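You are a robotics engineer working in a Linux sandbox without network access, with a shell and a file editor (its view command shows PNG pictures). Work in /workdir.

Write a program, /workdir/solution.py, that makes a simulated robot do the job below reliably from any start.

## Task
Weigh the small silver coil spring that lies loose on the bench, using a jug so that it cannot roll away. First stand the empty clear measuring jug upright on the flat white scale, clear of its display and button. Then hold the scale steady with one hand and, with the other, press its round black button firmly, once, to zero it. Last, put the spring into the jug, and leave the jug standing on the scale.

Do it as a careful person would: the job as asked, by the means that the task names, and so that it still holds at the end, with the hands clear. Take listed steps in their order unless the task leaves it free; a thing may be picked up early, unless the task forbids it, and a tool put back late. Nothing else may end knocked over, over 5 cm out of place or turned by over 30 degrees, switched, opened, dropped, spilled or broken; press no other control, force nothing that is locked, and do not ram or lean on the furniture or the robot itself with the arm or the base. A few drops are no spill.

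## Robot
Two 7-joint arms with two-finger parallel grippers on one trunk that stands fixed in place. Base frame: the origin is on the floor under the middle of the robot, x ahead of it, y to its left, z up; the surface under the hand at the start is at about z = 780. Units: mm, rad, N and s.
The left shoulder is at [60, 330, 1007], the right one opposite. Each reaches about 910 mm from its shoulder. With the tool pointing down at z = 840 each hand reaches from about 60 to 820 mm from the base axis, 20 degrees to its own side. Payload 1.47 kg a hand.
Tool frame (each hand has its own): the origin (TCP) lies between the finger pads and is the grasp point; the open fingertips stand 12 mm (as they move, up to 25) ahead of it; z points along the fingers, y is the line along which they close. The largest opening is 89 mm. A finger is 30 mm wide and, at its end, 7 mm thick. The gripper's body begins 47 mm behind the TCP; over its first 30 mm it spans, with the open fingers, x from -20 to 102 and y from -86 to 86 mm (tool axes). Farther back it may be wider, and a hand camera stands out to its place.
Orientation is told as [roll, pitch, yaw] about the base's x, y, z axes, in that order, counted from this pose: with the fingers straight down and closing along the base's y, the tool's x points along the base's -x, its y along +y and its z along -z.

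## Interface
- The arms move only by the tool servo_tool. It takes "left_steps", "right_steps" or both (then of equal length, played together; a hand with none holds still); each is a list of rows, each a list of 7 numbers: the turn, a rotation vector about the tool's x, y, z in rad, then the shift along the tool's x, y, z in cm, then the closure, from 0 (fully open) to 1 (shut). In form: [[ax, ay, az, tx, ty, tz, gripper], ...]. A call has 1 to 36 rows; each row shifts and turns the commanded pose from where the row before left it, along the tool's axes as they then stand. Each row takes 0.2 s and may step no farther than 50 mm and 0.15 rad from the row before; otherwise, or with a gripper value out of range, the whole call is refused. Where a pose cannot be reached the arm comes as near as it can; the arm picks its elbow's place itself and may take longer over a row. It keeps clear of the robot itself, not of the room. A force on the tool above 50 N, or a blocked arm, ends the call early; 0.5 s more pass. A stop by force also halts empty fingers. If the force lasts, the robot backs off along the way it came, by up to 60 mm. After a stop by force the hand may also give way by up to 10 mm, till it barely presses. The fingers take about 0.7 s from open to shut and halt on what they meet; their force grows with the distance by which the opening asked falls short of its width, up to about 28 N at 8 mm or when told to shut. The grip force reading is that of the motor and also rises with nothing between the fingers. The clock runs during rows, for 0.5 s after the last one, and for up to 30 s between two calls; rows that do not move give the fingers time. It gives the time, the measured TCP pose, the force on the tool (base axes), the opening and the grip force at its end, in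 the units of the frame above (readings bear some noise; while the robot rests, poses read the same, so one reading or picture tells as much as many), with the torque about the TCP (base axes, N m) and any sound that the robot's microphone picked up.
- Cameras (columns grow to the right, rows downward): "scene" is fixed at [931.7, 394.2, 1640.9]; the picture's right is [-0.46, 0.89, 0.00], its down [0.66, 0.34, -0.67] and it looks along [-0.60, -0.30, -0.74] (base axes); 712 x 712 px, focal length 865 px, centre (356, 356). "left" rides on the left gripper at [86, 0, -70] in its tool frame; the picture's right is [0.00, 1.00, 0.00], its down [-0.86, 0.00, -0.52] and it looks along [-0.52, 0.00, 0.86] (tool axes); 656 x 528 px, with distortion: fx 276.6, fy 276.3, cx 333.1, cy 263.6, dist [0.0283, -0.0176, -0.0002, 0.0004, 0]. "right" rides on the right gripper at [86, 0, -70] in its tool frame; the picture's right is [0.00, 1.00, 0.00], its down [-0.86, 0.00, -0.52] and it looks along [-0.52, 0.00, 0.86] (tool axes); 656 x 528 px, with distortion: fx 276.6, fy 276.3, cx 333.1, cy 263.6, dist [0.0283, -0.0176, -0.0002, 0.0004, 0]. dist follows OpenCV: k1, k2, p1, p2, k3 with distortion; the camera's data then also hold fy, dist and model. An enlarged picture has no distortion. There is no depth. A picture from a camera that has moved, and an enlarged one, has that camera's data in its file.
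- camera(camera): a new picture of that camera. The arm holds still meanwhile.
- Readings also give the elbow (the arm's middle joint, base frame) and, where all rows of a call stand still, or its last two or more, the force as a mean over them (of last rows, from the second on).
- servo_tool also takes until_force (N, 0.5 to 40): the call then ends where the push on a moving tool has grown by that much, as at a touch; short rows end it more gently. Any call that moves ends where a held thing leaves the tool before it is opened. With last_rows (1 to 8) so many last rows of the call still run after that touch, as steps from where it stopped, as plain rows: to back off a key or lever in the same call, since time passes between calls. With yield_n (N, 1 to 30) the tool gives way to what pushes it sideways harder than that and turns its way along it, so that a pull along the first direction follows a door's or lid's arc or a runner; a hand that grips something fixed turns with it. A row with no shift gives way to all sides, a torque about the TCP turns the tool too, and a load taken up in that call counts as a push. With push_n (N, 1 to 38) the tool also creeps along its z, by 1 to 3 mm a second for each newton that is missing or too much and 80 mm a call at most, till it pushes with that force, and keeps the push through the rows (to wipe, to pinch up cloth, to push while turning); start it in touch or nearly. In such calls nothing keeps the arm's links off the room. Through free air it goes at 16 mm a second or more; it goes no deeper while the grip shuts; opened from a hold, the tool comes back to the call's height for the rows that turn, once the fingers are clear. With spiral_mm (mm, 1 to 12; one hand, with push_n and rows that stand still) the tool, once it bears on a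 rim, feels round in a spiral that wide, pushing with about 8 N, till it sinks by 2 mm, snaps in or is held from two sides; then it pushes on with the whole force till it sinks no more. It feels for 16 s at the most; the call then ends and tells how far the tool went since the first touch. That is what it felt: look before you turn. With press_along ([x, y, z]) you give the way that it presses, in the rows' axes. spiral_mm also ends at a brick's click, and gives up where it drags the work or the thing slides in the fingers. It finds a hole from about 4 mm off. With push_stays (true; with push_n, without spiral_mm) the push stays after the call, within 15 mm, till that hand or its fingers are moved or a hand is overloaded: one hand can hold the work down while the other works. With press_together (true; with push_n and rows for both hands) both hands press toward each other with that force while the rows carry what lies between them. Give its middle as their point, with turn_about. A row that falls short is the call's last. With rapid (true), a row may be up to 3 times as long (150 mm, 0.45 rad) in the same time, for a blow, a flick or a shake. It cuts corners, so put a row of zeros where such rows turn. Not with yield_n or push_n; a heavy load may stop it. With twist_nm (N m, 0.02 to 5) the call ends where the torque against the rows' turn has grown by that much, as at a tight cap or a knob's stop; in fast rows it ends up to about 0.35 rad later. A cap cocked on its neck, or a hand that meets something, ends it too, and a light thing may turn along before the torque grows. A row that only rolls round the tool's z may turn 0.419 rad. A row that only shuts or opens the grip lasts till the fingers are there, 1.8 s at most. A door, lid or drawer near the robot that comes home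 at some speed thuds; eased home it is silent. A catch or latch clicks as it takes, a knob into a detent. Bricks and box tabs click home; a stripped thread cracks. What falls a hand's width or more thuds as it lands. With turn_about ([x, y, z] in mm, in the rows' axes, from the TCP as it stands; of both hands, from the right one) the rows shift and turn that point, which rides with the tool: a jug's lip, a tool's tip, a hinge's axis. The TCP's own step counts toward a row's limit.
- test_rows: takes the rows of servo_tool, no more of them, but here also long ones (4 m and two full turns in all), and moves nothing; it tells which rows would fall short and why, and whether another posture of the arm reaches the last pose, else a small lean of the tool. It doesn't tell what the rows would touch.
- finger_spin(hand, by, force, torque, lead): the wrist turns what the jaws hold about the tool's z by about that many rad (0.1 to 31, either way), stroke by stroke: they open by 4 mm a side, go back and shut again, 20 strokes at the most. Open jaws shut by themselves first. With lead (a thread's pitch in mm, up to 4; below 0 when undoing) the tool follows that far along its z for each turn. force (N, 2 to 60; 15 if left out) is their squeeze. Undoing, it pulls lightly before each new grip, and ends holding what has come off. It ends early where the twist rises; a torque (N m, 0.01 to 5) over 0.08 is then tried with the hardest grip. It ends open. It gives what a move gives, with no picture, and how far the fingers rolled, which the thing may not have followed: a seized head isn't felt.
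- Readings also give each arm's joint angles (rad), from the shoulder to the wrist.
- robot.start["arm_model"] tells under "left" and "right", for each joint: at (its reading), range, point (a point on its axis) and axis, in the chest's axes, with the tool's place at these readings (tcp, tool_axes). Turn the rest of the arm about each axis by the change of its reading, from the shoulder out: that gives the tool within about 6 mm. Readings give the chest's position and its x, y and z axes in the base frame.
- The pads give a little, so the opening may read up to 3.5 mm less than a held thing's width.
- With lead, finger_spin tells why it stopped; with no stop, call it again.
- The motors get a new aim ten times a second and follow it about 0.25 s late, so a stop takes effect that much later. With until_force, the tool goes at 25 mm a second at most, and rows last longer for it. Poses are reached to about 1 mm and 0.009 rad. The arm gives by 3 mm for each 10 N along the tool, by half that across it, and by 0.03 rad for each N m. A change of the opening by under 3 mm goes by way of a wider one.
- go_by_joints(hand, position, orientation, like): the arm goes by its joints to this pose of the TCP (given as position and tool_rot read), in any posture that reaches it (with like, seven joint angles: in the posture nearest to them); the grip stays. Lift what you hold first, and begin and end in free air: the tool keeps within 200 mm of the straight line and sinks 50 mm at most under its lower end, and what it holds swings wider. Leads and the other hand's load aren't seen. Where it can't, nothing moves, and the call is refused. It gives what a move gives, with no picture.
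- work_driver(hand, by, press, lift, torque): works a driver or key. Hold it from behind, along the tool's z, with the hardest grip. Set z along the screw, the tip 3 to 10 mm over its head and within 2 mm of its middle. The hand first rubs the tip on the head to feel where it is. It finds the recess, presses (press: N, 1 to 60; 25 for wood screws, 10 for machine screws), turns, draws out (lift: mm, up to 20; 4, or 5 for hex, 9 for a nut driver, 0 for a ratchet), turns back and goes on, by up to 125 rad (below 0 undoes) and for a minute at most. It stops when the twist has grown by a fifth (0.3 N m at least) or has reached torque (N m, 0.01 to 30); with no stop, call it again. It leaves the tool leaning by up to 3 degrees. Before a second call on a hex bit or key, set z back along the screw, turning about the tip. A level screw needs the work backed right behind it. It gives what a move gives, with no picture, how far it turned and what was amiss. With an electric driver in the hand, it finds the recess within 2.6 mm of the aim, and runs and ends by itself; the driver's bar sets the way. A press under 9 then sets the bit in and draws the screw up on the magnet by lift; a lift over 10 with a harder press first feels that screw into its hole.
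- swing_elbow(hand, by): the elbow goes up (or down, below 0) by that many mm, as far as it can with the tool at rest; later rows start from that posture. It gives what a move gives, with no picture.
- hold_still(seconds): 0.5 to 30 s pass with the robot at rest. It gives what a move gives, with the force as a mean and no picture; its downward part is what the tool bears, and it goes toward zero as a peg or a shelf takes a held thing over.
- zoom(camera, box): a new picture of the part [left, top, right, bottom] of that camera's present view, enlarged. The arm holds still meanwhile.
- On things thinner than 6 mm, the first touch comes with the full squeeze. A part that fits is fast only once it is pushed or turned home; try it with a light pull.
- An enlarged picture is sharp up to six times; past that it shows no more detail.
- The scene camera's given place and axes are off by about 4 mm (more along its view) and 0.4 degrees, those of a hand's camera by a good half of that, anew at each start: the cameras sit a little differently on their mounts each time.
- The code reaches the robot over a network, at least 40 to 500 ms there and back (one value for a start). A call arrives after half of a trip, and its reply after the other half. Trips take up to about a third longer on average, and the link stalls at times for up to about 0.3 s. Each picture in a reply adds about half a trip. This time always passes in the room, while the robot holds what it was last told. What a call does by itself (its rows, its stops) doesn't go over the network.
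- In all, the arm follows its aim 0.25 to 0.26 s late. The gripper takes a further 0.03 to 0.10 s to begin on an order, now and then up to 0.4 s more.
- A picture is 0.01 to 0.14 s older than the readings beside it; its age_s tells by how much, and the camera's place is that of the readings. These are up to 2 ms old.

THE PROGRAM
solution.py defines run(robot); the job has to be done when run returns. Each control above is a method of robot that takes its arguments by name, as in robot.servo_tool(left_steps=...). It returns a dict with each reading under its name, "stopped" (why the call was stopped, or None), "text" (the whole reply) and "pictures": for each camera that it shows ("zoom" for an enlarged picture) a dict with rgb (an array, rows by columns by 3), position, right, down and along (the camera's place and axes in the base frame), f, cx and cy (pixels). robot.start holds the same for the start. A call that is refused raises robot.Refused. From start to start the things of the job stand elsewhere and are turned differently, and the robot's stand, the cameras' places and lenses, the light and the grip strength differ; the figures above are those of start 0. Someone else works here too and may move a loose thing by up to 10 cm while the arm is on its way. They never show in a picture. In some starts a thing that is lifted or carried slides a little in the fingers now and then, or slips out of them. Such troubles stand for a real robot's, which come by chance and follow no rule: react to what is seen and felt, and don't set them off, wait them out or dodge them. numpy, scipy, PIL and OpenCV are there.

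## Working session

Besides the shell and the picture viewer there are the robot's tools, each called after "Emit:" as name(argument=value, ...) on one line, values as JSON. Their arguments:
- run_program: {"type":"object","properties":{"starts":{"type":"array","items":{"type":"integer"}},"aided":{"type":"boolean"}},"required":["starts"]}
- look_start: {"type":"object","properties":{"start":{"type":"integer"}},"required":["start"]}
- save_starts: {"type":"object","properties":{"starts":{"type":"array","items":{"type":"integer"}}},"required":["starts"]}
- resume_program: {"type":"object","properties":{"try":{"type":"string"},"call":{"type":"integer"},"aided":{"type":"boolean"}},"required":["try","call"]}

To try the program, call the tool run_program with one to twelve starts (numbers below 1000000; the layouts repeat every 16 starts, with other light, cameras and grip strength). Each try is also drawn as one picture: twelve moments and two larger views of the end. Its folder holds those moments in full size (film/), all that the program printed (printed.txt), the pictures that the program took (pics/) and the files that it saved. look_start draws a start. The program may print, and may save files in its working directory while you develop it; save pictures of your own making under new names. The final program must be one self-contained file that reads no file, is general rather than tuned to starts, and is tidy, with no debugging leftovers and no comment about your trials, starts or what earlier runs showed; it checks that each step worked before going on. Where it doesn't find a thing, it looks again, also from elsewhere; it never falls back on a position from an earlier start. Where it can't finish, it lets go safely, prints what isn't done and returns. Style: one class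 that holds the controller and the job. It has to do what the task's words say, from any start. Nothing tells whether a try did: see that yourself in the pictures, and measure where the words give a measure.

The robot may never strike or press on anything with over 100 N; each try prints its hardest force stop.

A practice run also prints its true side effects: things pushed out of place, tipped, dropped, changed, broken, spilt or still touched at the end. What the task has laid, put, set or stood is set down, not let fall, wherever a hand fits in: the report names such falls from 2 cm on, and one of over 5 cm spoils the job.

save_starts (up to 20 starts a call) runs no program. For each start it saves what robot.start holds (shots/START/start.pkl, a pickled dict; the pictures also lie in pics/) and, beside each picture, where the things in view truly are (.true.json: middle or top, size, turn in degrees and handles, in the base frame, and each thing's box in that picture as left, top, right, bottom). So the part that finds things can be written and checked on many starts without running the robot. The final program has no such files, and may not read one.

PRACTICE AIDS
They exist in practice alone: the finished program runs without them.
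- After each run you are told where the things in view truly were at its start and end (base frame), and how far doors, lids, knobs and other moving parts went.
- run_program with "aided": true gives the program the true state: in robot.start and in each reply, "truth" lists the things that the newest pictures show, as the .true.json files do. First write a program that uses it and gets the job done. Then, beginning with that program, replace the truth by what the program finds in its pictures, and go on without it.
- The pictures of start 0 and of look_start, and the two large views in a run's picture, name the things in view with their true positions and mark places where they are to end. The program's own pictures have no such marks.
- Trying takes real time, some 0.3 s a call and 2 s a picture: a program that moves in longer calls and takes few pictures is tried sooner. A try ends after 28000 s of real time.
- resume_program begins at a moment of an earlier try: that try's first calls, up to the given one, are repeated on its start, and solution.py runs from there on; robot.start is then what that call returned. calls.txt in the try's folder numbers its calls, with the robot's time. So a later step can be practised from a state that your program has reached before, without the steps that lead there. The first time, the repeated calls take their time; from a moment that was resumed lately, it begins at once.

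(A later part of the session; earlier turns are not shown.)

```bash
        stroke = self.path(hand, [home], pace=3) + [home] * 3
        stopped = self.play({hand: stroke + self.path(hand, [start], pace=6, start=home)})
        self.clicked = "click" in self.state["text"]
        if stopped:
            raise RuntimeError("the press was cut short: " + stopped)

    def put_spring(self):
        """Take the spring and let go of it as deep in the jug as the hand reaches."""
        hand = self.pick_spring(self.locate_spring())
        axes = self.plan_drop(hand)
        for _ in range(3):
            self.travel(hand, aloft(self.inside_jug(axes)))
            self.check_load(hand)
            picture = self.look(hand)
            ring = self.see_ring(picture, self.jug.p, 110)
            if ring is None:
                raise RuntimeError("the jug is out of sight")
            moved, self.jug = apart(ring.p, self.jug.p), self.jug._replace(p=ring.p)
            if moved < 8:
                break
        inside = self.inside_jug(axes)
        self.move({hand: [aloft(inside), raised(inside, 25)]}, pace=15)
        if self.feel(hand, inside, 2.0):
            self.move({hand: [raised(self.aim[hand], 4)]})
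        self.check_load(hand)
        self.grip(hand, SPRING_WIDTH + 10)
        self.load[hand] = None
        self.move({hand: [aloft(inside)]}, pace=20)
        if not self.spring_in_jug(hand):
            raise RuntimeError("the spring is not in the jug")

    def pick_spring(self, spring):
        """Grasp the spring and lift it; gives the hand that holds it."""
        hand, flip, lean = self.plan_pick(spring)
        self.set_opening(hand, SPRING_OPENING)
        self.travel(hand, aloft(backed(self.spring_grasp(spring, flip, lean), 90)))
        for distance in (90, 35):
            seen = self.see_spring(hand, spring.p, 25)
            if seen is None or apart(seen.p, spring.p) > 16:
                raise RuntimeError("the spring is no longer where it was")
            spring = seen._replace(yaw=spring.yaw + wrap(2 * (seen.yaw - spring.yaw)) / 2)
            grasp = self.spring_grasp(spring, flip, lean)
            self.move({hand: [backed(grasp, distance)]}, pace=25)
        if self.feel(hand, grasp, 3.0):
            if self.pose(hand).p[2] > grasp.p[2] + 5:
                raise RuntimeError("a finger met something beside the spring")
            self.move({hand: [raised(self.aim[hand], 1.5)]})
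        self.grip(hand, 0)
        if not SPRING_WIDTH - 8 < self.opening(hand) < SPRING_LENGTH + 4:
            raise RuntimeError("the fingers did not take the spring")
        self.load[hand] = "spring"
        self.move({hand: [backed(grasp, 90)]}, pace=20)
        self.check_load(hand)
        return hand

    def spring_in_jug(self, hand=None):
        """Look into the jug, and at the display if the coil does not show."""
        hand = self.inspect_scale(hand)
        spring = self.see_spring(hand, self.jug.p + (SPRING_WIDTH / 2 + 4) * UP, 36)
        return spring is not None and apart(spring.p, self.jug.p) < JUG_FOOT - 6

    def withdraw(self):
        """Set down what is held, and take both hands up and away."""
        for hand in HANDS:
            if self.load[hand] and self.opening(hand) > 1.5:
                self.set_down(hand)
            self.load[hand] = None
            if self.aim[hand].p[2] < TRAVEL_HEIGHT - 5:
                if self.closure[hand] > 0.9 and self.opening(hand) > 1.5:
                    self.grip(hand, JUG_OPENING)
                clear = backed(self.aim[hand], min(140, TRAVEL_HEIGHT - self.aim[hand].p[2]))
                self.move({hand: [clear, aloft(clear)]}, pace=20)

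    def attempt(self, step, tries):
        """Do a step, starting it again after a setback. Tells whether it is done."""
        for count in range(tries):
            try:
                if count:
                    self.withdraw()
                    if step != self.place_jug:
                        self.place_jug()
                step()
                return True
            except (RuntimeError, self.robot.Refused) as setback:
                print(f"{step.__name__}: {setback}")
        return False

    def run(self):
        steps = [(self.place_jug, 8, "the jug is not on the scale"),
                 (self.zero_scale, 4, "the scale is not zeroed"),
                 (self.put_spring, 8, "the spring is not in the jug")]
        while steps and self.attempt(*steps[0][:2]):
            steps.pop(0)
        try:
            self.withdraw()
            self.move({hand: [aloft(self.aim[hand]), self.lookout(hand, 330)] for hand in HANDS})
        except (RuntimeError, self.robot.Refused) as setback:
            print(f"withdrawing: {setback}")
        print("Not done: " + "; ".join(step[2] for step in steps) if steps else "Done.")


def run(robot):
    Job(robot).run()
E
python3 - <<'E'
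s=open('src/head.py').read()
s=s.replace("RING_MATCH = 0.55\n","RING_MATCH = 0.5\nHANDLE_LEAD = 0.015\n")
s=s.replace("CARRY_HEIGHT = 38.0\n","CARRY_HEIGHT = 38.0\nHOLD_FORCE = 10.0\nPRESS_DEPTH = 6.5\n")
open('src/head.py','w').write(s)
s=open('src/arm.py').read()
s+='''

def within_tool(pose, points):
    """These points in the tool frame of a pose."""
    return (points - pose.p) @ pose.R
'''
open('src/arm.py','w').write(s)
E
cat > src/dev.py <<'E'


import time as _t, pickle as _pk, traceback as _tb, inspect as _in
np.set_printoptions(suppress=True, precision=2, linewidth=200)
_LOG=open('log.txt','w',buffering=1); _PICS=[]
def _log(*a): print(*a,file=_LOG)
def _short(v):
    if isinstance(v,Thing): return 'T(%s %.0f s%.2f)'%(np.round(v.p,1),np.degrees(v.yaw),v.score)
    if isinstance(v,Pose):
        y,l=split_attitude(v.R); return 'P(%s y%.0f l%.0f@%.0f)'%(np.round(v.p),np.degrees(y),np.degrees(np.linalg.norm(l)),np.degrees(np.arctan2(l[1],l[0]))-90)
    if isinstance(v,dict): return 'pic' if 'rgb' in v else '{'+' '.join(k+':'+_short(x) for k,x in v.items())+'}'
    if isinstance(v,(list,tuple)): return '['+' '.join(map(_short,v))+']'
    if isinstance(v,float): return '%.2f'%v
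    return str(v).replace('\n','')
def _wrapf(name):
    f=globals()[name]
    def g(*a,**k):
        r=f(*a,**k); _log('     ',name,_short(r)); return r
    globals()[name]=g
for _n in ['find_scale','find_rings','find_handle','find_spring','count_signs']: _wrapf(_n)
def _wrapm(name):
    f=getattr(Job,name)
    def g(self,*a,**k):
        t=_t.process_time()
        try: r=f(self,*a,**k)
        except Exception as e:
            _log('!!',name,repr(e)[:200]); raise
        _log('  ',name,_short(a)[:330],'->',_short(r),'%.1fs'%(_t.process_time()-t)); return r
    g.__name__=name; setattr(Job,name,g)
for _n in ['plan_zeroing','plan_carry','plan_pick','move','feel','hold_scale','place_jug','zero_scale','put_spring','read_display']: _wrapm(_n)
_call=Job.call
def _c(self,control,**k):
    r=_call(self,control,**k); self.n=getattr(self,'n',0)+1
    hs=[h for h in HANDS if h+'_steps' in k]
    extra=[l for l in r['text'].split('\n') if not l.startswith(('left','right','chest','time'))]
    _log('#%d t%s %s'%(self.n,r.get('time'),control),k.get('camera',''),*['%s %s F%s o%s'%(h,r.get(h+'_position'),r.get(h+'_contact_force'),r.get(h+'_opening')) for h in hs],*([] if not hs else extra))
    if r.get('truth') and control in('camera','zoom'):
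        _log('      truth',*['%s %s y%s t%s;'%(t['name'][-7:],t['centre'],t.get('yaw'),t.get('tilt')) for t in r['truth'] if t['name'] in('measuring jug','parts scale','coil spring')])
    return r
Job.call=_c
_choose=Job.choose
def _ch(self,options,what):
    _log('   costs',what,np.round(sorted(o[0] for o in options)[:3],2)); return _choose(self,options,what)
Job.choose=_ch
E
cat > build.sh <<'E'
#!/bin/bash
cd /workdir; cat src/head.py src/vision.py src/arm.py src/job.py > final.py
if [ "$1" = final ]; then cp final.py solution.py; else cat final.py src/dev.py $1 > solution.py; fi
python3 -c "import ast;ast.parse(open('solution.py').read())"
E
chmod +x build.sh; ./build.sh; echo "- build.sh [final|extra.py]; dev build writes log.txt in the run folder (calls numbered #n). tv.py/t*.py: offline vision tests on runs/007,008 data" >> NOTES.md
```

```text
(no output)
```

Emit:
run_program(starts=[0], aided=true)

```text
start 0: the program ran to its end; ended at 146 s after 62 calls; force stops 0; side effects: none; picture: runs/009_start0/film.png
truly, at the start (base frame, mm): measuring jug middle [562.0, 341.0, 852.0], turned 57.0 degrees; parts scale pan top [455.0, 0.0, 798.0], turned 174.0 degrees; parts scale middle [457.0, 18.0, 789.0], turned 174.0 degrees; parts scale tare button middle [412.0, 109.0, 799.0], slid to -0.0 (shut 0.0, open 2.0); coil spring middle [475.0, -201.0, 791.0], turned -14.0 degrees
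truly, at the end (base frame, mm): measuring jug middle [474.0, 1.0, 870.0], turned 0.0 degrees; parts scale pan top [455.0, 0.0, 798.0], turned 174.0 degrees; parts scale middle [457.0, 18.0, 789.0], turned 174.0 degrees; parts scale tare button middle [412.0, 109.0, 799.0], slid to -0.0 (shut 0.0, open 2.0); coil spring middle [475.0, -201.0, 791.0], turned -14.0 degrees; thread tape spool middle [551.0, -320.0, 787.0], turned -90.0 degrees
truly, parts that move: parts scale tare button slides from 0 (shut) to 2 (open) mm: -0 at the start, -0 to -0 on the way, -0 at the end; inner red case latch turns from 0 (shut) to 110 (open) degrees: 0 at the start, 0 to 0 on the way, 0 at the end; red case lid turns from 0 (shut) to 100 (open) degrees: -0 at the start, -0 to -0 on the way, -0 at the end; outer red case latch turns from 0 (shut) to 110 (open) degrees: 0 at the start, 0 to 0 on the way, 0 at the end; bit case latch turns from 0 (shut) to 100 (open) degrees: -0 at the start, -0 to -0 on the way, -0 at the end
place_jug: the jug is no longer where it was
zero_scale: the jug is no longer where it was
zero_scale: the scale is no longer where it was
zero_scale: the scale is no longer where it was
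zero_scale: the scale is no longer where it was
Not done: the scale is not zeroed; the spring is not in the jug
```

```bash
cd /workdir; cut -c1-230 runs/009_start0/log.txt | grep -v -E '^   move' | head -120
```

```text
#1 t5.9 servo_tool  left [382.6, 260.3, 1155.4] F[0.3, 0.5, -0.2] o88.6 right [382.4, -261.1, 1156.7] F[0.0, -0.4, 0.4] o88.8
#2 tNone camera left
      truth ing jug [562.0, 341.0, 852.0] y57.0 t0; s scale [457.0, 18.0, 789.0] y174.0 t0;  spring [475.0, -201.0, 791.0] y-14.0 t17;
#3 tNone camera right
      truth ing jug [562.0, 341.0, 852.0] y57.0 t0; s scale [457.0, 18.0, 789.0] y174.0 t0;  spring [475.0, -201.0, 791.0] y-14.0 t17;
      find_scale T([464.6  17.1 798. ] 174 s1.00)
      find_scale T([456.4  14.2 798. ] 174 s1.00)
      find_rings [T([560. 331. 781.] 0 s0.94)]
      find_rings [T([554. 329. 799.] 0 s0.41)]
      find_rings [T([551. 325. 781.] 0 s0.47)]
      find_rings [T([546. 305. 799.] 0 s0.36)]
#4 t12.2 servo_tool  right [381.4, -448.0, 1154.1] F[-0.3, -0.1, -0.3] o88.8
#5 t14.3 servo_tool  left [499.9, 331.1, 1072.2] F[-0.2, -0.7, -0.5] o88.6
#6 tNone zoom left
      truth ing jug [562.0, 341.0, 852.0] y57.0 t0; s scale [457.0, 18.0, 789.0] y174.0 t0;  spring [475.0, -201.0, 791.0] y-14.0 t17;
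      find_rings [T([650. 470. 799.] 0 s0.28)]
      find_rings [T([559. 329. 781.] 0 s0.98)]
      find_handle T([559. 329. 780.] 60 s0.08)
   costs hold the scale and press its button [1.   2.74]
   plan_zeroing [T([462.8  -0.8 798. ] 0 s0.00)] -> [right [P([ 495. -174. 1020.] y84 l35@-96) P([ 495. -174.  949.] y84 l35@-96) P([504. -89. 826.] y84 l35@-96)] [P([ 404.  145. 1020.] y-158 l15@-248) P([404. 145. 971.] y-158 l15
   costs carry the jug to the scale [0.54  inf]
   plan_carry [] -> [left T([462.8  -0.8 798. ] 354 s0.00) 1.57 1] 1.2s
#7 t19.7 servo_tool  left [514.1, 358.7, 983.8] F[0.0, 0.6, -0.1] o41.7
#8 tNone zoom left
      truth ing jug [550.0, 275.0, 852.0] y57.0 t0; s scale [457.0, 18.0, 789.0] y174.0 t0;  spring [475.0, -201.0, 791.0] y-14.0 t17;
      find_rings [T([544. 276. 799.] 0 s0.46)]
      find_rings [T([547. 266. 781.] 0 s0.77)]
!! place_jug RuntimeError('the jug is no longer where it was')
#9 t21.7 servo_tool  left [510.3, 359.3, 1019.8] F[0.4, -0.5, -1.0] o41.7
#10 t25.1 servo_tool  left [380.8, 258.8, 1154.2] F[0.4, -0.6, 0.3] o88.8 right [385.8, -261.2, 1156.0] F[0.6, 0.4, 0.1] o88.8
#11 tNone camera left
      truth ing jug [550.0, 275.0, 852.0] y57.0 t0; s scale [457.0, 18.0, 789.0] y174.0 t0;  spring [475.0, -201.0, 791.0] y-14.0 t17;
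#12 tNone camera right
      truth ing jug [550.0, 275.0, 852.0] y57.0 t0; s scale [457.0, 18.0, 789.0] y174.0 t0;  spring [475.0, -201.0, 791.0] y-14.0 t17;
      find_scale T([464.4  17.  798. ] 174 s1.00)
      find_scale T([456.3  14.1 798. ] 174 s1.00)
      find_rings [T([548. 265. 781.] 0 s0.96)]
      find_rings [T([274. 174. 799.] 0 s0.35)]
      find_rings [T([539. 258. 781.] 0 s0.53)]
      find_rings [T([ 272. -174.  799.] 0 s0.33)]
#13 t31.3 servo_tool  right [380.7, -452.3, 1155.0] F[-0.4, 1.1, -0.3] o88.8
#14 t33.5 servo_tool  left [490.3, 264.2, 1074.7] F[0.8, 0.3, 0.2] o88.8
#15 tNone zoom left
      truth ing jug [550.0, 275.0, 852.0] y57.0 t0; s scale [457.0, 18.0, 789.0] y174.0 t0;  spring [475.0, -201.0, 791.0] y-14.0 t17;
      find_rings [T([548. 265. 799.] 0 s0.30)]
      find_rings [T([547. 263. 781.] 0 s1.00)]
      find_handle T([547. 263. 780.] 57 s0.07)
   costs hold the scale and press its button [0.99 2.76]
   plan_zeroing [T([462.6  -0.9 798. ] 0 s0.00)] -> [right [P([ 495. -174. 1020.] y84 l35@-96) P([ 495. -174.  949.] y84 l35@-96) P([504. -89. 826.] y84 l35@-96)] [P([ 404.  144. 1020.] y-158 l15@-248) P([404. 144. 971.] y-158 l15
   costs carry the jug to the scale [0.55  inf]
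   plan_carry [] -> [left T([462.6  -0.9 798. ] 354 s0.00) 1.57 1] 1.1s
#16 t38.7 servo_tool  left [501.7, 292.8, 981.4] F[0.3, 0.2, -0.6] o41.7
#17 tNone zoom left
      truth ing jug [550.0, 275.0, 852.0] y57.0 t0; s scale [457.0, 18.0, 789.0] y174.0 t0;  spring [475.0, -201.0, 791.0] y-14.0 t17;
      find_rings [T([571. 201. 799.] 0 s0.25)]
      find_rings [T([546. 267. 781.] 0 s0.93)]
#18 t40.6 servo_tool  left [499.4, 297.1, 958.6] F[-0.3, 1.1, 1.0] o41.7
#19 t43.5 servo_tool  left [500.1, 298.0, 905.0] F[-0.6, 0.2, 0.1] o41.7
   feel [left P([499. 297. 905.] y-123 l5@-213) 3.00] -> False 0.0s
#20 tNone zoom left
      truth ing jug [550.0, 275.0, 852.0] y57.0 t0; s scale [457.0, 18.0, 789.0] y174.0 t0;  spring [475.0, -201.0, 791.0] y-14.0 t17;
      find_rings [T([548. 281. 799.] 0 s0.29)]
      find_rings [T([547. 266. 781.] 0 s0.97)]
#21 t45.4 servo_tool  left [500.0, 298.2, 905.0] F[1.0, 1.0, -0.9] o5.8
#22 t47.2 servo_tool  left [500.6, 296.2, 943.7] F[0.1, -0.7, -1.9] o5.8
#23 t50.6 servo_tool  left [469.6, 52.3, 943.1] F[0.5, -0.4, -1.5] o5.8
#24 tNone camera left
      truth ing jug [478.0, -4.0, 891.0] y1.0 t1; s scale [457.0, 18.0, 789.0] y174.0 t0;  spring [475.0, -201.0, 791.0] y-14.0 t17;
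      find_scale T([462.4  17.8 798. ] 174 s1.00)
#25 t52.2 servo_tool  left [467.1, 56.1, 943.8] F[0.2, 0.1, -1.7] o5.8
#26 t54.5 servo_tool  left [466.0, 56.9, 923.1] F[0.4, -0.1, 0.1] o5.8 stopped in row 7 (left hand): the force on the tool changed by as much as was asked; the commanded pose now lies on the row's line, as far along as the tool go
   feel [left P([466.  56. 897.] y174 l5@84) 2.50] -> True 0.0s
#27 t55.9 servo_tool  left [466.0, 56.9, 923.0] F[1.1, 0.4, 0.2] o41.9
#28 t57.7 servo_tool  left [465.7, 63.6, 982.7] F[-0.2, -0.8, -0.2] o41.9
#29 t60.1 servo_tool  left [403.5, 0.8, 1075.7] F[0.3, -1.1, -0.7] o88.8
#30 tNone zoom left
      truth ing jug [474.0, 1.0, 870.0] y0.0 t0; s scale [457.0, 18.0, 789.0] y174.0 t0;  spring [475.0, -201.0, 791.0] y-14.0 t17;
      find_scale T([461.5  18.6 798. ] 174 s1.00)
      find_rings [T([463.7   0.7 799. ] 0 s0.98)]
      find_rings [T([ 442.7 -136.3  781. ] 0 s0.31)]
      find_handle T([463.7   0.7 798. ] 0 s0.04)
   place_jug [] -> None 6.0s
   costs hold the scale and press its button [0.93 2.54]
   plan_zeroing [T([463.7   0.7 798. ] 0 s0.04)] -> [right [P([ 393. -163. 1020.] y84 l35@-96) P([ 393. -163.  949.] y84 l35@-96) P([402. -77. 826.] y84 l35@-96)] [P([ 399.  146. 1020.] y-156 l15@-246) P([399. 146. 971.] y-156 l15
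#31 t65.2 servo_tool  left [381.5, 447.3, 1155.8] F[-0.8, 0.4, 0.2] o0.0
#32 t70.0 servo_tool  right [390.7, -163.3, 1018.0] F[0.6, -1.5, -0.3] o0.0
#33 tNone camera right
      truth ing jug [474.0, 1.0, 870.0] y0.0 t0; s scale [457.0, 18.0, 789.0] y174.0 t0;  spring [475.0, -201.0, 791.0] y-14.0 t17;
      find_scale T([453.8  18.2 798. ] 174 s0.97)
#34 t73.4 servo_tool  right [402.3, -95.8, 855.0] F[-0.1, -0.2, -0.1] o0.0
#35 tNone camera right
      truth ing jug [474.0, 1.0, 870.0] y0.0 t0; s scale [457.0, 18.0, 789.0] y174.0 t0;  spring [475.0, -201.0, 791.0] y-14.0 t17;
      find_scale None
#36 tNone zoom right
      truth ing jug [474.0, 1.0, 870.0] y0.0 t0; s scale [457.0, 18.0, 789.0] y174.0 t0;  spring [475.0, -201.0, 791.0] y-14.0 t17;
      find_rings [T([452.7  -3.3 799. ] 0 s0.56)]
      find_rings [T([479.7  46.7 781. ] 0 s0.30)]
!! hold_scale RuntimeError('the jug is no longer where it was')
!! zero_scale RuntimeError('the jug is no longer where it was')
#37 t77.6 servo_tool  right [392.8, -176.9, 1020.0] F[-0.1, 0.5, 0.5] o0.0
#38 t82.2 servo_tool  left [380.4, 259.2, 1152.7] F[-0.4, -0.1, 0.1] o88.8 right [381.3, -260.8, 1157.7] F[0.0, 0.7, 0.0] o88.6
#39 tNone camera left
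      truth ing jug [474.0, 1.0, 870.0] y0.0 t0; s scale [457.0, 18.0, 789.0] y174.0 t0;  spring [475.0, -201.0, 791.0] y-14.0 t17;
#40 tNone camera right
      truth ing jug [474.0, 1.0, 870.0] y0.0 t0; s scale [457.0, 18.0, 789.0] y174.0 t0;  spring [475.0, -201.0, 791.0] y-14.0 t17;
      find_scale T([464.4  17.1 798. ] 174 s1.00)
      find_scale T([456.3  14.1 798. ] 174 s1.00)
      find_rings [T([471. -11. 781.] 0 s0.35)]
      find_rings [T([467.   0. 799.] 0 s0.99)]
      find_rings [T([460.   8. 781.] 0 s0.59)]
      find_rings [T([459.  -3. 799.] 0 s0.97)]
#41 t89.0 servo_tool  left [382.6, 453.2, 1155.7] F[0.7, 0.0, -0.3] o88.8
#42 t91.8 servo_tool  right [408.8, 0.6, 1077.3] F[0.2, -0.1, 0.1] o88.6
#43 tNone zoom right
      truth ing jug [474.0, 1.0, 870.0] y0.0 t0; s scale [457.0, 18.0, 789.0] y174.0 t0;  spring [475.0, -201.0, 791.0] y-14.0 t17;
      find_rings [T([460.  -2. 799.] 0 s0.97)]
      find_rings [T([ 497. -144.  781.] 0 s0.34)]
      find_handle T([460.  -2. 798.] 0 s0.05)
   place_jug [] -> None 4.9s
   costs hold the scale and press its button [0.99 3.44]
```

```bash
cd /workdir && cat build.sh && wc -l src/*.py && cat src/head.py src/vision.py
```

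```text
#!/bin/bash
cd /workdir; cat src/head.py src/vision.py src/arm.py src/job.py > final.py
if [ "$1" = final ]; then cp final.py solution.py; else cat final.py src/dev.py $1 > solution.py; fi
python3 -c "import ast;ast.parse(open('solution.py').read())"
  125 src/arm.py
   66 src/collect.py
   44 src/dev.py
  107 src/head.py
  668 src/job.py
  295 src/vision.py
 1305 total
"""Weigh a coil spring in a jug: jug onto the scale, zero the scale, spring into the jug.

Lengths are in mm, angles in rad, forces in N; places are in the robot's base frame.
"""
from collections import namedtuple

import cv2
import numpy as np
from scipy import ndimage, optimize
from scipy.spatial.transform import Rotation

HANDS = ("left", "right")
UP = np.array([0.0, 0.0, 1.0])
BENCH = 780.0
TRAVEL_HEIGHT = BENCH + 240.0

# The part of the bench within the arms' reach, and the map of the clutter round it.
WORK_MIDDLE = np.array([530.0, 0.0, BENCH])
WORK_HALF = (230.0, 800.0)
MAP_MIDDLE = np.array([620.0, 0.0, BENCH])
MAP_HALF = (280.0, 900.0)
MAP_GRAIN = 4.0

# The hand, in its tool frame.
TOOL_DOWN = np.diag([-1.0, 1.0, -1.0])
CAMERA_AT = np.array([86.0, 0.0, -70.0])
CAMERA_PITCH = 0.544
FULL_OPENING = 89.0
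TIP = 24.0
WRIST = 247.0

# The things. The scale's own x runs across it and its y from the display to the far end.
SCALE_HALF = np.array([85.0, 110.0])
SCALE_TOP = BENCH + 18.0
PAN = (0.0, 18.0)
BUTTON = (55.0, -86.0)
BUTTON_TOP = SCALE_TOP + 3.0
DISPLAY = (0.0, -86.0)
JUG_HEIGHT = 145.0
JUG_FOOT = 47.0
JUG_RIM = 60.0
JUG_RING = 40.5
SPRING_LENGTH = 36.0
SPRING_WIDTH = 22.0
SPRING_PITCH = 7.1

# Grasps: the fingers' opening on the way in, and where they take the jug's wall.
JUG_OPENING = 42.0
SPRING_OPENING = 46.0
WALL_RADIUS = 56.0
WALL_HEIGHT = JUG_HEIGHT - 20.0
WALL_SLOPE = 0.09
CARRY_HEIGHT = 38.0
HOLD_FORCE = 10.0
PRESS_DEPTH = 6.5

# What a find must score to be believed.
COIL_MATCH = 0.27
RING_MATCH = 0.5
HANDLE_LEAD = 0.015

Pose = namedtuple("Pose", "p R")
Thing = namedtuple("Thing", "p yaw score")
Chart = namedtuple("Chart", "rgb seen points grain")


def heading(angle):
    """The level unit vector at this angle from the base's x."""
    return np.array([np.cos(angle), np.sin(angle), 0.0])


def turn(vector):
    """The matrix of a rotation vector."""
    return Rotation.from_rotvec(vector).as_matrix()


def wrap(angle):
    return (angle + np.pi) % (2 * np.pi) - np.pi


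def attitude(yaw, lean=0.0, toward=0.0):
    """Tool axes: fingers down, turned by yaw, then the wrist leant over toward a heading."""
    return turn(lean * heading(toward + np.pi / 2)) @ turn(yaw * UP) @ TOOL_DOWN


def split_attitude(axes):
    """The yaw and the lean (a level rotation vector) that make up these tool axes."""
    swing = np.cross(UP, -axes[:, 2])
    size = np.linalg.norm(swing)
    lean = swing * (np.arctan2(size, -axes[2, 2]) / max(size, 1e-9))
    upright = turn(-lean) @ axes @ TOOL_DOWN
    return np.arctan2(upright[1, 0], upright[0, 0]), lean


def project(picture, points):
    """The pixels at which a picture shows these points."""
    rays = np.asarray(points, float) - picture["position"]
    depth = np.maximum(rays @ picture["along"], 1e-3)
    x, y = rays @ picture["right"] / depth, rays @ picture["down"] / depth
    if picture.get("dist") is not None:
        k1, k2, p1, p2, k3 = picture["dist"]
        r2 = np.minimum(x * x + y * y, 2.5)
        gain = 1 + r2 * (k1 + r2 * (k2 + r2 * k3))
        x, y = (x * gain + 2 * p1 * x * y + p2 * (r2 + 2 * x * x),
                y * gain + 2 * p2 * x * y + p1 * (r2 + 2 * y * y))
    return np.stack([picture["cx"] + picture["f"] * x,
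                     picture["cy"] + picture.get("fy", picture["f"]) * y], -1)


def on(thing, x, y, z=0.0):
    """The point that lies at x, y, z in a thing's own axes."""
    x, y, z = (np.asarray(v, float)[..., None] for v in (x, y, z))
    return thing.p + x * heading(thing.yaw) + y * heading(thing.yaw + np.pi / 2) + z * UP


def within(thing, points):
    """These points in a thing's own axes."""
    return (np.asarray(points) - thing.p) @ turn(thing.yaw * UP)


def apart(a, b):
    """The level distance between two points."""
    return float(np.hypot(a[0] - b[0], a[1] - b[1]))


def hand_boxes(opening):
    """The hand as boxes in its tool frame: fingers, links, body, fittings, camera."""
    gap = opening / 2
    boxes = [((-25, 25), (-53, 53), (-90, -47)), ((-38, 38), (-53, 53), (-160, -90)),
             ((-58, -35), (-20, 20), (-120, -82)), ((38, 80), (-6, 6), (-128, -88)),
             ((72, 110), (-16, 16), (-102, -64)), ((-42, 42), (-42, 42), (-280, -160))]
    for side in (-1, 1):
        boxes += [((-16, 16), (side * gap, side * (gap + 7)), (10, TIP)),
                  ((-16, 16), (side * gap, side * (gap + 14)), (-30, 14)),
                  ((-14, 14), (side * gap, side * (gap + 30)), (-50, -25)),
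                  ((-8, 8), (side * gap, side * (53 + 0.8 * gap)), (-80, -38))]
    return np.array(boxes, float)


def clear_view(picture, pose, opening):
    """The mask of the pixels that the camera's own hand does not cover."""
    mask = np.ones(picture["rgb"].shape[:2], np.uint8)
    for box in hand_boxes(opening)[[0, 6, 7, 8, 9, 10, 11, 12, 13]]:
        corners = np.stack(np.meshgrid(*box), -1).reshape(-1, 3) @ pose.R.T + pose.p
        pixels = np.clip(project(picture, corners), -2e4, 2e4).astype(np.int32)
        cv2.fillConvexPoly(mask, cv2.convexHull(pixels), 0)
    return cv2.erode(mask, np.ones((5, 5), np.uint8))


def sample(picture, points, blur=0.0):
    """The colours at an array of points (rows by columns by 3), and which of them are seen."""
    image = picture["rgb"].astype(np.float32)
    if blur > 0.4:
        image = cv2.GaussianBlur(image, (0, 0), blur)
    pixels = project(picture, points).astype(np.float32)
    rgb = cv2.remap(image, pixels, None, cv2.INTER_LINEAR, borderMode=cv2.BORDER_REPLICATE)
    return rgb, cv2.remap(picture["clear"], pixels, None, cv2.INTER_NEAREST) > 0


def chart(picture, middle, half, grain, yaw=0.0):
    """The level plane through middle as seen from straight above, one cell to each grain."""
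    x, y = (np.arange(-round(h / grain), round(h / grain) + 1) * grain
            for h in np.broadcast_to(half, 2))
    points = on(Thing(np.asarray(middle, float), yaw, 0), *np.meshgrid(x, y, indexing="ij"))
    pixel = np.linalg.norm(picture["position"] - middle) / picture["f"]
    return Chart(*sample(picture, points, 0.4 * grain / pixel), points, grain)


def lightness(rgb):
    return np.log(rgb.mean(-1) + 8)


def yellowness(rgb):
    """High on wood; low on white, grey and clear things; below zero on blue ones."""
    return np.log((rgb[..., :2].mean(-1) + 8) / (rgb[..., 2] + 8))


def smooth(image, sigma):
    return cv2.GaussianBlur(image.astype(np.float32), (0, 0), sigma)


def peaks(score, spacing, count):
    """The cells of the highest local peaks, best first."""
    cells = np.argwhere((score == ndimage.maximum_filter(score, int(spacing))) & (score > 0))
    return [tuple(c) for c in cells[np.argsort(-score[tuple(cells.T)])][:count]]


def box_kernel(half, band, yaw, grain):
    """Weights that give the mean within a turned rectangle less the mean just round it."""
    reach = int((np.hypot(*half) + band) / grain) + 1
    x, y = np.mgrid[-reach:reach + 1, -reach:reach + 1] * grain
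    outside = np.maximum(abs(x * np.cos(yaw) + y * np.sin(yaw)) - half[0],
                         abs(y * np.cos(yaw) - x * np.sin(yaw)) - half[1])
    inner = np.clip(0.5 - outside / grain, 0, 1)
    outer = np.clip(0.5 - (outside - band) / grain, 0, 1) - inner
    return (inner / inner.sum() - outer / outer.sum()).astype(np.float32)


def best_box(view, feature, half, band, turns):
    """Where, and how turned, a rectangle best stands out from its surroundings."""
    yaws = np.arange(turns) * np.pi / turns
    scores = np.array([cv2.filter2D(feature, -1, box_kernel(half, band, yaw, view.grain),
                                    borderType=cv2.BORDER_REPLICATE) for yaw in yaws])
    scores[:, ~view.seen] = -1
    k, i, j = np.unravel_index(scores.argmax(), scores.shape)
    return Thing(view.points[i, j], yaws[k], float(scores[k, i, j]))


def fit_scale(picture, guess, reach):
    """Fit the scale's top to the edges that stand against the bench. The score is the share found."""
    middles, normals, sides = [], [], []
    for axis, sign in ((0, -1), (0, 1), (1, -1), (1, 1)):
        normal = sign * np.eye(2)[axis]
        if within(guess, picture["position"])[:2] @ normal > SCALE_HALF[axis] + 40:
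            continue
        for along in np.arange(22 - SCALE_HALF[1 - axis], SCALE_HALF[1 - axis] - 21, 4.0):
            middles.append(normal * SCALE_HALF + along * np.eye(2)[1 - axis])
            normals.append(normal)
            sides.append(axis)
    middles, normals, sides = np.array(middles), np.array(normals), np.array(sides)
    steps = np.arange(-reach - 3, reach + 3, 0.5)
    spots = middles[:, None] + steps[:, None] * normals[:, None]
    rgb, seen = sample(picture, on(guess, spots[..., 0], spots[..., 1]))
    blue = rgb[..., 2] / max(np.percentile(rgb[..., 2], 80), 1)
    fall = -ndimage.gaussian_filter1d(blue, 2.0, axis=1, order=1)[:, 6:-6]
    found = steps[6:-6][fall.argmax(1)]
    use = seen.all(1) & (fall.max(1) > 0.015)
    lever = middles[:, 0] * normals[:, 1] - middles[:, 1] * normals[:, 0]
    terms = np.column_stack([normals, lever / 100])
    if min((use & (sides == 0)).sum(), (use & (sides == 1)).sum()) < 8:
        return guess._replace(score=0.0)
    shift = optimize.least_squares(lambda v: terms[use] @ v - found[use], np.zeros(3),
                                   loss="soft_l1", f_scale=0.7).x
    agree = use & (abs(terms @ shift - found) < 2.5)
    share = min(agree[sides == k].sum() / max(seen.all(1)[sides == k].sum(), 20) for k in (0, 1))
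    return Thing(on(guess, shift[0], shift[1]), guess.yaw + shift[2] / 100, share)


def find_button(picture, near, reach):
    """The dark disc of the button. The score is its contrast with the white round it."""
    view = chart(picture, np.array([near[0], near[1], BUTTON_TOP]), reach + 15, 0.5)
    radius = np.hypot(*np.mgrid[-28:29, -28:29]) * 0.5
    light = lightness(view.rgb)
    dark, white = ((radius > 5) & (radius < 8.5)), ((radius > 10.5) & (radius < 14))
    contrast = cv2.filter2D(light, -1, (white / white.sum() - dark / dark.sum()).astype(np.float32))
    contrast[~ndimage.binary_erosion(view.seen, iterations=20)] = 0
    contrast[np.linalg.norm(view.points[..., :2] - near[:2], axis=-1) > reach] = 0
    cell = np.unravel_index(contrast.argmax(), contrast.shape)
    return Thing(view.points[cell], 0.0, float(contrast[cell]))


def find_scale(picture, near, half):
    """The scale's top face, or None."""
    view = chart(picture, np.array([near[0], near[1], SCALE_TOP]), half, 4.0)
    if view.seen.sum() < 1000:
        return None
    rgb = view.rgb.min(-1)
    white = np.clip(rgb / np.percentile(rgb[view.seen], 98), 0.4, 0.8)
    white[~view.seen] = 0.55
    scale = best_box(view, white.astype(np.float32), SCALE_HALF, 16, 45)
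    for reach in (14, 6):
        scale = fit_scale(picture, scale, reach)
    ends = [scale, scale._replace(yaw=wrap(scale.yaw + np.pi))]
    buttons = [find_button(picture, on(end, *BUTTON), 5).score for end in ends]
    if scale.score < 0.5 or max(buttons) < min(buttons) + 0.12:
        return None
    return ends[int(np.argmax(buttons))]


def find_rings(picture, near, half, count=1):
    """Where the dark ring of a jug's foot lies in the level plane through near, best first."""
    view = chart(picture, near, np.add(half, JUG_RING + 4), 1.0)
    light = smooth(lightness(view.rgb), 1.1)
    xx, yy, xy = (cv2.Sobel(light, -1, *order) / 4 for order in ((0, 2), (2, 0), (1, 1)))
    total, count_seen = np.zeros_like(light), np.zeros_like(light)
    seen = view.seen.astype(np.float32)
    for angle in np.arange(36) * np.pi / 36:
        c, s = np.cos(angle), np.sin(angle)
        across = c * c * xx + 2 * c * s * xy + s * s * yy
        ridge = np.tanh((across - abs(xx + yy - across)) / 0.012) * seen
        for side in (-1, 1):
            shift = np.float32([[1, 0, side * JUG_RING * s], [0, 1, side * JUG_RING * c]])
            total += cv2.warpAffine(np.maximum(ridge, -0.3), shift, light.shape[::-1])
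            count_seen += cv2.warpAffine(seen, shift, light.shape[::-1])
    score = total / np.maximum(count_seen, 50)
    return [Thing(view.points[cell], 0.0, float(score[cell])) for cell in peaks(score, 40, count)]


def find_handle(picture, jug):
    """The jug with its handle's heading. The score is that heading's lead over any other."""
    yaws = np.radians(np.arange(0, 360, 3.0))
    out, across = np.meshgrid(np.arange(68, 93, 3.0), np.arange(-25, 25.1, 1.25), indexing="ij")
    points = np.array([on(jug._replace(yaw=yaw), out, across, 126) for yaw in yaws])
    rgb, seen = sample(picture, points.reshape(-1, *points.shape[2:]), 1.0)
    looks = np.stack([yellowness(rgb), 0.15 * lightness(rgb)], -1).reshape(*points.shape[:3], 2)
    middle, left, right = (np.median(looks[:, :, abs(across[0] - at) < width], axis=2)
                           for at, width in ((0, 8), (-18, 5), (18, 5)))
    agree = ((middle - left) * (middle - right)).sum(-1)
    score = (np.sign(agree) * np.sqrt(abs(agree)) * seen.reshape(points.shape[:3]).all(2)).mean(1)
    score = ndimage.gaussian_filter1d(score, 1.0, mode="wrap")
    best = score.argmax()
    rival = score[abs(wrap(yaws - yaws[best])) > 0.4].max()
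    return Thing(jug.p, wrap(yaws[best]), float(score[best] - max(rival, 0)))


def spring_spots(picture, near, half, count):
    """Small dark, greyish spots that may be the spring, likeliest first."""
    view = chart(picture, near, half, 2.0)
    light, yellow = smooth(lightness(view.rgb), 1.0), smooth(yellowness(view.rgb), 1.0)
    solid = ndimage.grey_closing(light, size=(5, 5))
    around = ndimage.grey_closing(solid, size=(23, 23))
    dark = smooth(np.minimum(around - solid, 0.5), 2.5)
    grey = smooth(np.minimum(ndimage.grey_closing(yellow, size=(17, 17)) - yellow, 0.12), 2.5)
    xx, yy, xy = (smooth(a * b, 3.5) for gx, gy in [np.gradient(light)]
                  for a, b in ((gx, gx), (gy, gy), (gx, gy)))
    rough = np.sqrt(np.maximum((xx + yy) / 2 - np.hypot((xx - yy) / 2, xy), 0))
    score = np.cbrt((dark + 0.05) * (grey + 0.005) * np.minimum(rough, 0.04))
    blue = view.rgb[..., 2] > 1.25 * view.rgb[..., 0] + 10
    score[ndimage.binary_dilation(ndimage.binary_fill_holes(blue), iterations=6)] = 0
    score[~ndimage.binary_erosion(view.seen, iterations=6)] = 0
    return [Thing(view.points[cell], 0.0, float(score[cell])) for cell in peaks(score, 20, count)]


def find_spring(picture, near, half, scale):
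    """The likeliest place of a lying coil: sharp wire edges, with a row of grey glints on top."""
    view = chart(picture, near, half + 24, 0.5)
    light, yellow = smooth(lightness(view.rgb), 0.7), smooth(yellowness(view.rgb), 1.2)
    disc = cv2.getStructuringElement(cv2.MORPH_ELLIPSE, (7, 7))
    wire = cv2.morphologyEx(light, cv2.MORPH_TOPHAT, disc)
    grey = ndimage.grey_closing(yellow, size=(13, 13)) - yellow
    glint = np.clip(wire / 0.3, 0, 1) * np.clip(grey / 0.1, 0, 1)
    gx, gy = np.gradient(light)
    half_size = (SPRING_LENGTH / 2, SPRING_WIDTH / 2)
    yaws = np.arange(45) * np.pi / 45
    scores = []
    for yaw in yaws:
        along = abs(gx * np.cos(yaw) + gy * np.sin(yaw))
        edges = np.clip((0.7 * along + 0.3 * np.hypot(gx, gy)) / 0.1, 0, 1) ** 2
        coil = cv2.filter2D(edges.astype(np.float32), -1, box_kernel(half_size, 6, yaw, 0.5))
        row = cv2.filter2D(glint, -1, box_kernel((half_size[0], 6), 8, yaw, 0.5))
        scores.append(np.sqrt(np.maximum(coil, 0) * np.clip(row, 0, 0.25)))
    scores = np.array(scores)
    scores[:, ~view.seen | (abs(view.points - near).max(-1) > half)] = 0
    scores[:, (abs(within(scale, view.points)[..., :2] - DISPLAY) < (38, 16)).all(-1)] = 0
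    best, rank = None, 0.0
    for i, j in peaks(scores.max(0), 30, 4):
        spring = Thing(view.points[i, j], yaws[scores[:, i, j].argmax()], scores[:, i, j].max())
        match = max(coil_match(picture, spring._replace(yaw=spring.yaw + more))
                    for more in np.radians(np.arange(-12, 13, 4)))
        if spring.score > 0.08 and match * spring.score > rank:
            best, rank = spring._replace(score=match), match * spring.score
    return best if best and best.score > COIL_MATCH else None


def coil_match(picture, spring):
    """How well the picture repeats itself one and two turns of wire along a spring's axis."""
    view = chart(picture, spring.p, (SPRING_LENGTH / 2, SPRING_WIDTH / 2 - 2), 0.35, spring.yaw)
    slope = np.tanh(np.gradient(smooth(lightness(view.rgb), 1.5), axis=0) / 0.04)

    def repeat(distance):
        lag = round(distance / view.grain)
        a, b = slope[:-lag], slope[lag:]
        return float((a * b).mean() / (np.sqrt((a * a).mean() * (b * b).mean()) + 0.02))

    if view.seen.mean() < 0.9:
        return 0.0
    return max((repeat(pitch) + repeat(2 * pitch)) / 2
               for pitch in SPRING_PITCH * np.array([0.975, 1.0, 1.025, 1.05]))


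def count_signs(picture, scale):
    """How many digits and letters the display shows ("0 g" has two), or None if unclear."""
    view = chart(picture, on(scale, *DISPLAY), (33, 12), 0.3, scale.yaw)
    light = smooth(lightness(view.rgb), 1.0)
    ink = ndimage.grey_closing(light, size=(17, 17)) - light
    strong = np.percentile(ink, 98)
    if not view.seen.all() or strong < 0.08:
        return None
    local = np.maximum(ndimage.maximum_filter1d(ink.max(1), 21), 0.45 * strong)
    marks, _ = ndimage.label(ink > 0.5 * local[:, None])
    sizes = [[(part.stop - part.start) * view.grain for part in box]
             for box in ndimage.find_objects(marks)]
    signs = sum(max(1, round(width / 10.5)) for width, height in sizes if height > 9)
    return signs if signs >= 2 else None


def map_clutter(pictures):
    """Distances to the strongly coloured things on the bench: the large ones, and the small."""
    views = [chart(picture, MAP_MIDDLE, MAP_HALF, MAP_GRAIN) for picture in pictures]
    coloured = np.zeros(views[0].seen.shape, bool)
    for view in views:
        yellow = yellowness(view.rgb)
        lit = view.seen & (lightness(view.rgb) > np.median(lightness(view.rgb)[view.seen]))
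        wood = np.median(yellow[lit])
        coloured |= view.seen & ((yellow > wood + 0.4) | (yellow < -0.3))
    labels, _ = ndimage.label(ndimage.binary_opening(coloured, np.ones((3, 3))))
    large, small = np.zeros_like(coloured), np.zeros_like(coloured)
    for label, box in enumerate(ndimage.find_objects(labels), 1):
        span = max(part.stop - part.start for part in box) * MAP_GRAIN
        (large if span > 80 else small)[labels == label] = True
    return [ndimage.distance_transform_edt(~mask) * MAP_GRAIN if mask.any()
            else np.full(mask.shape, 1e3) for mask in (large, ndimage.binary_dilation(small))]
```

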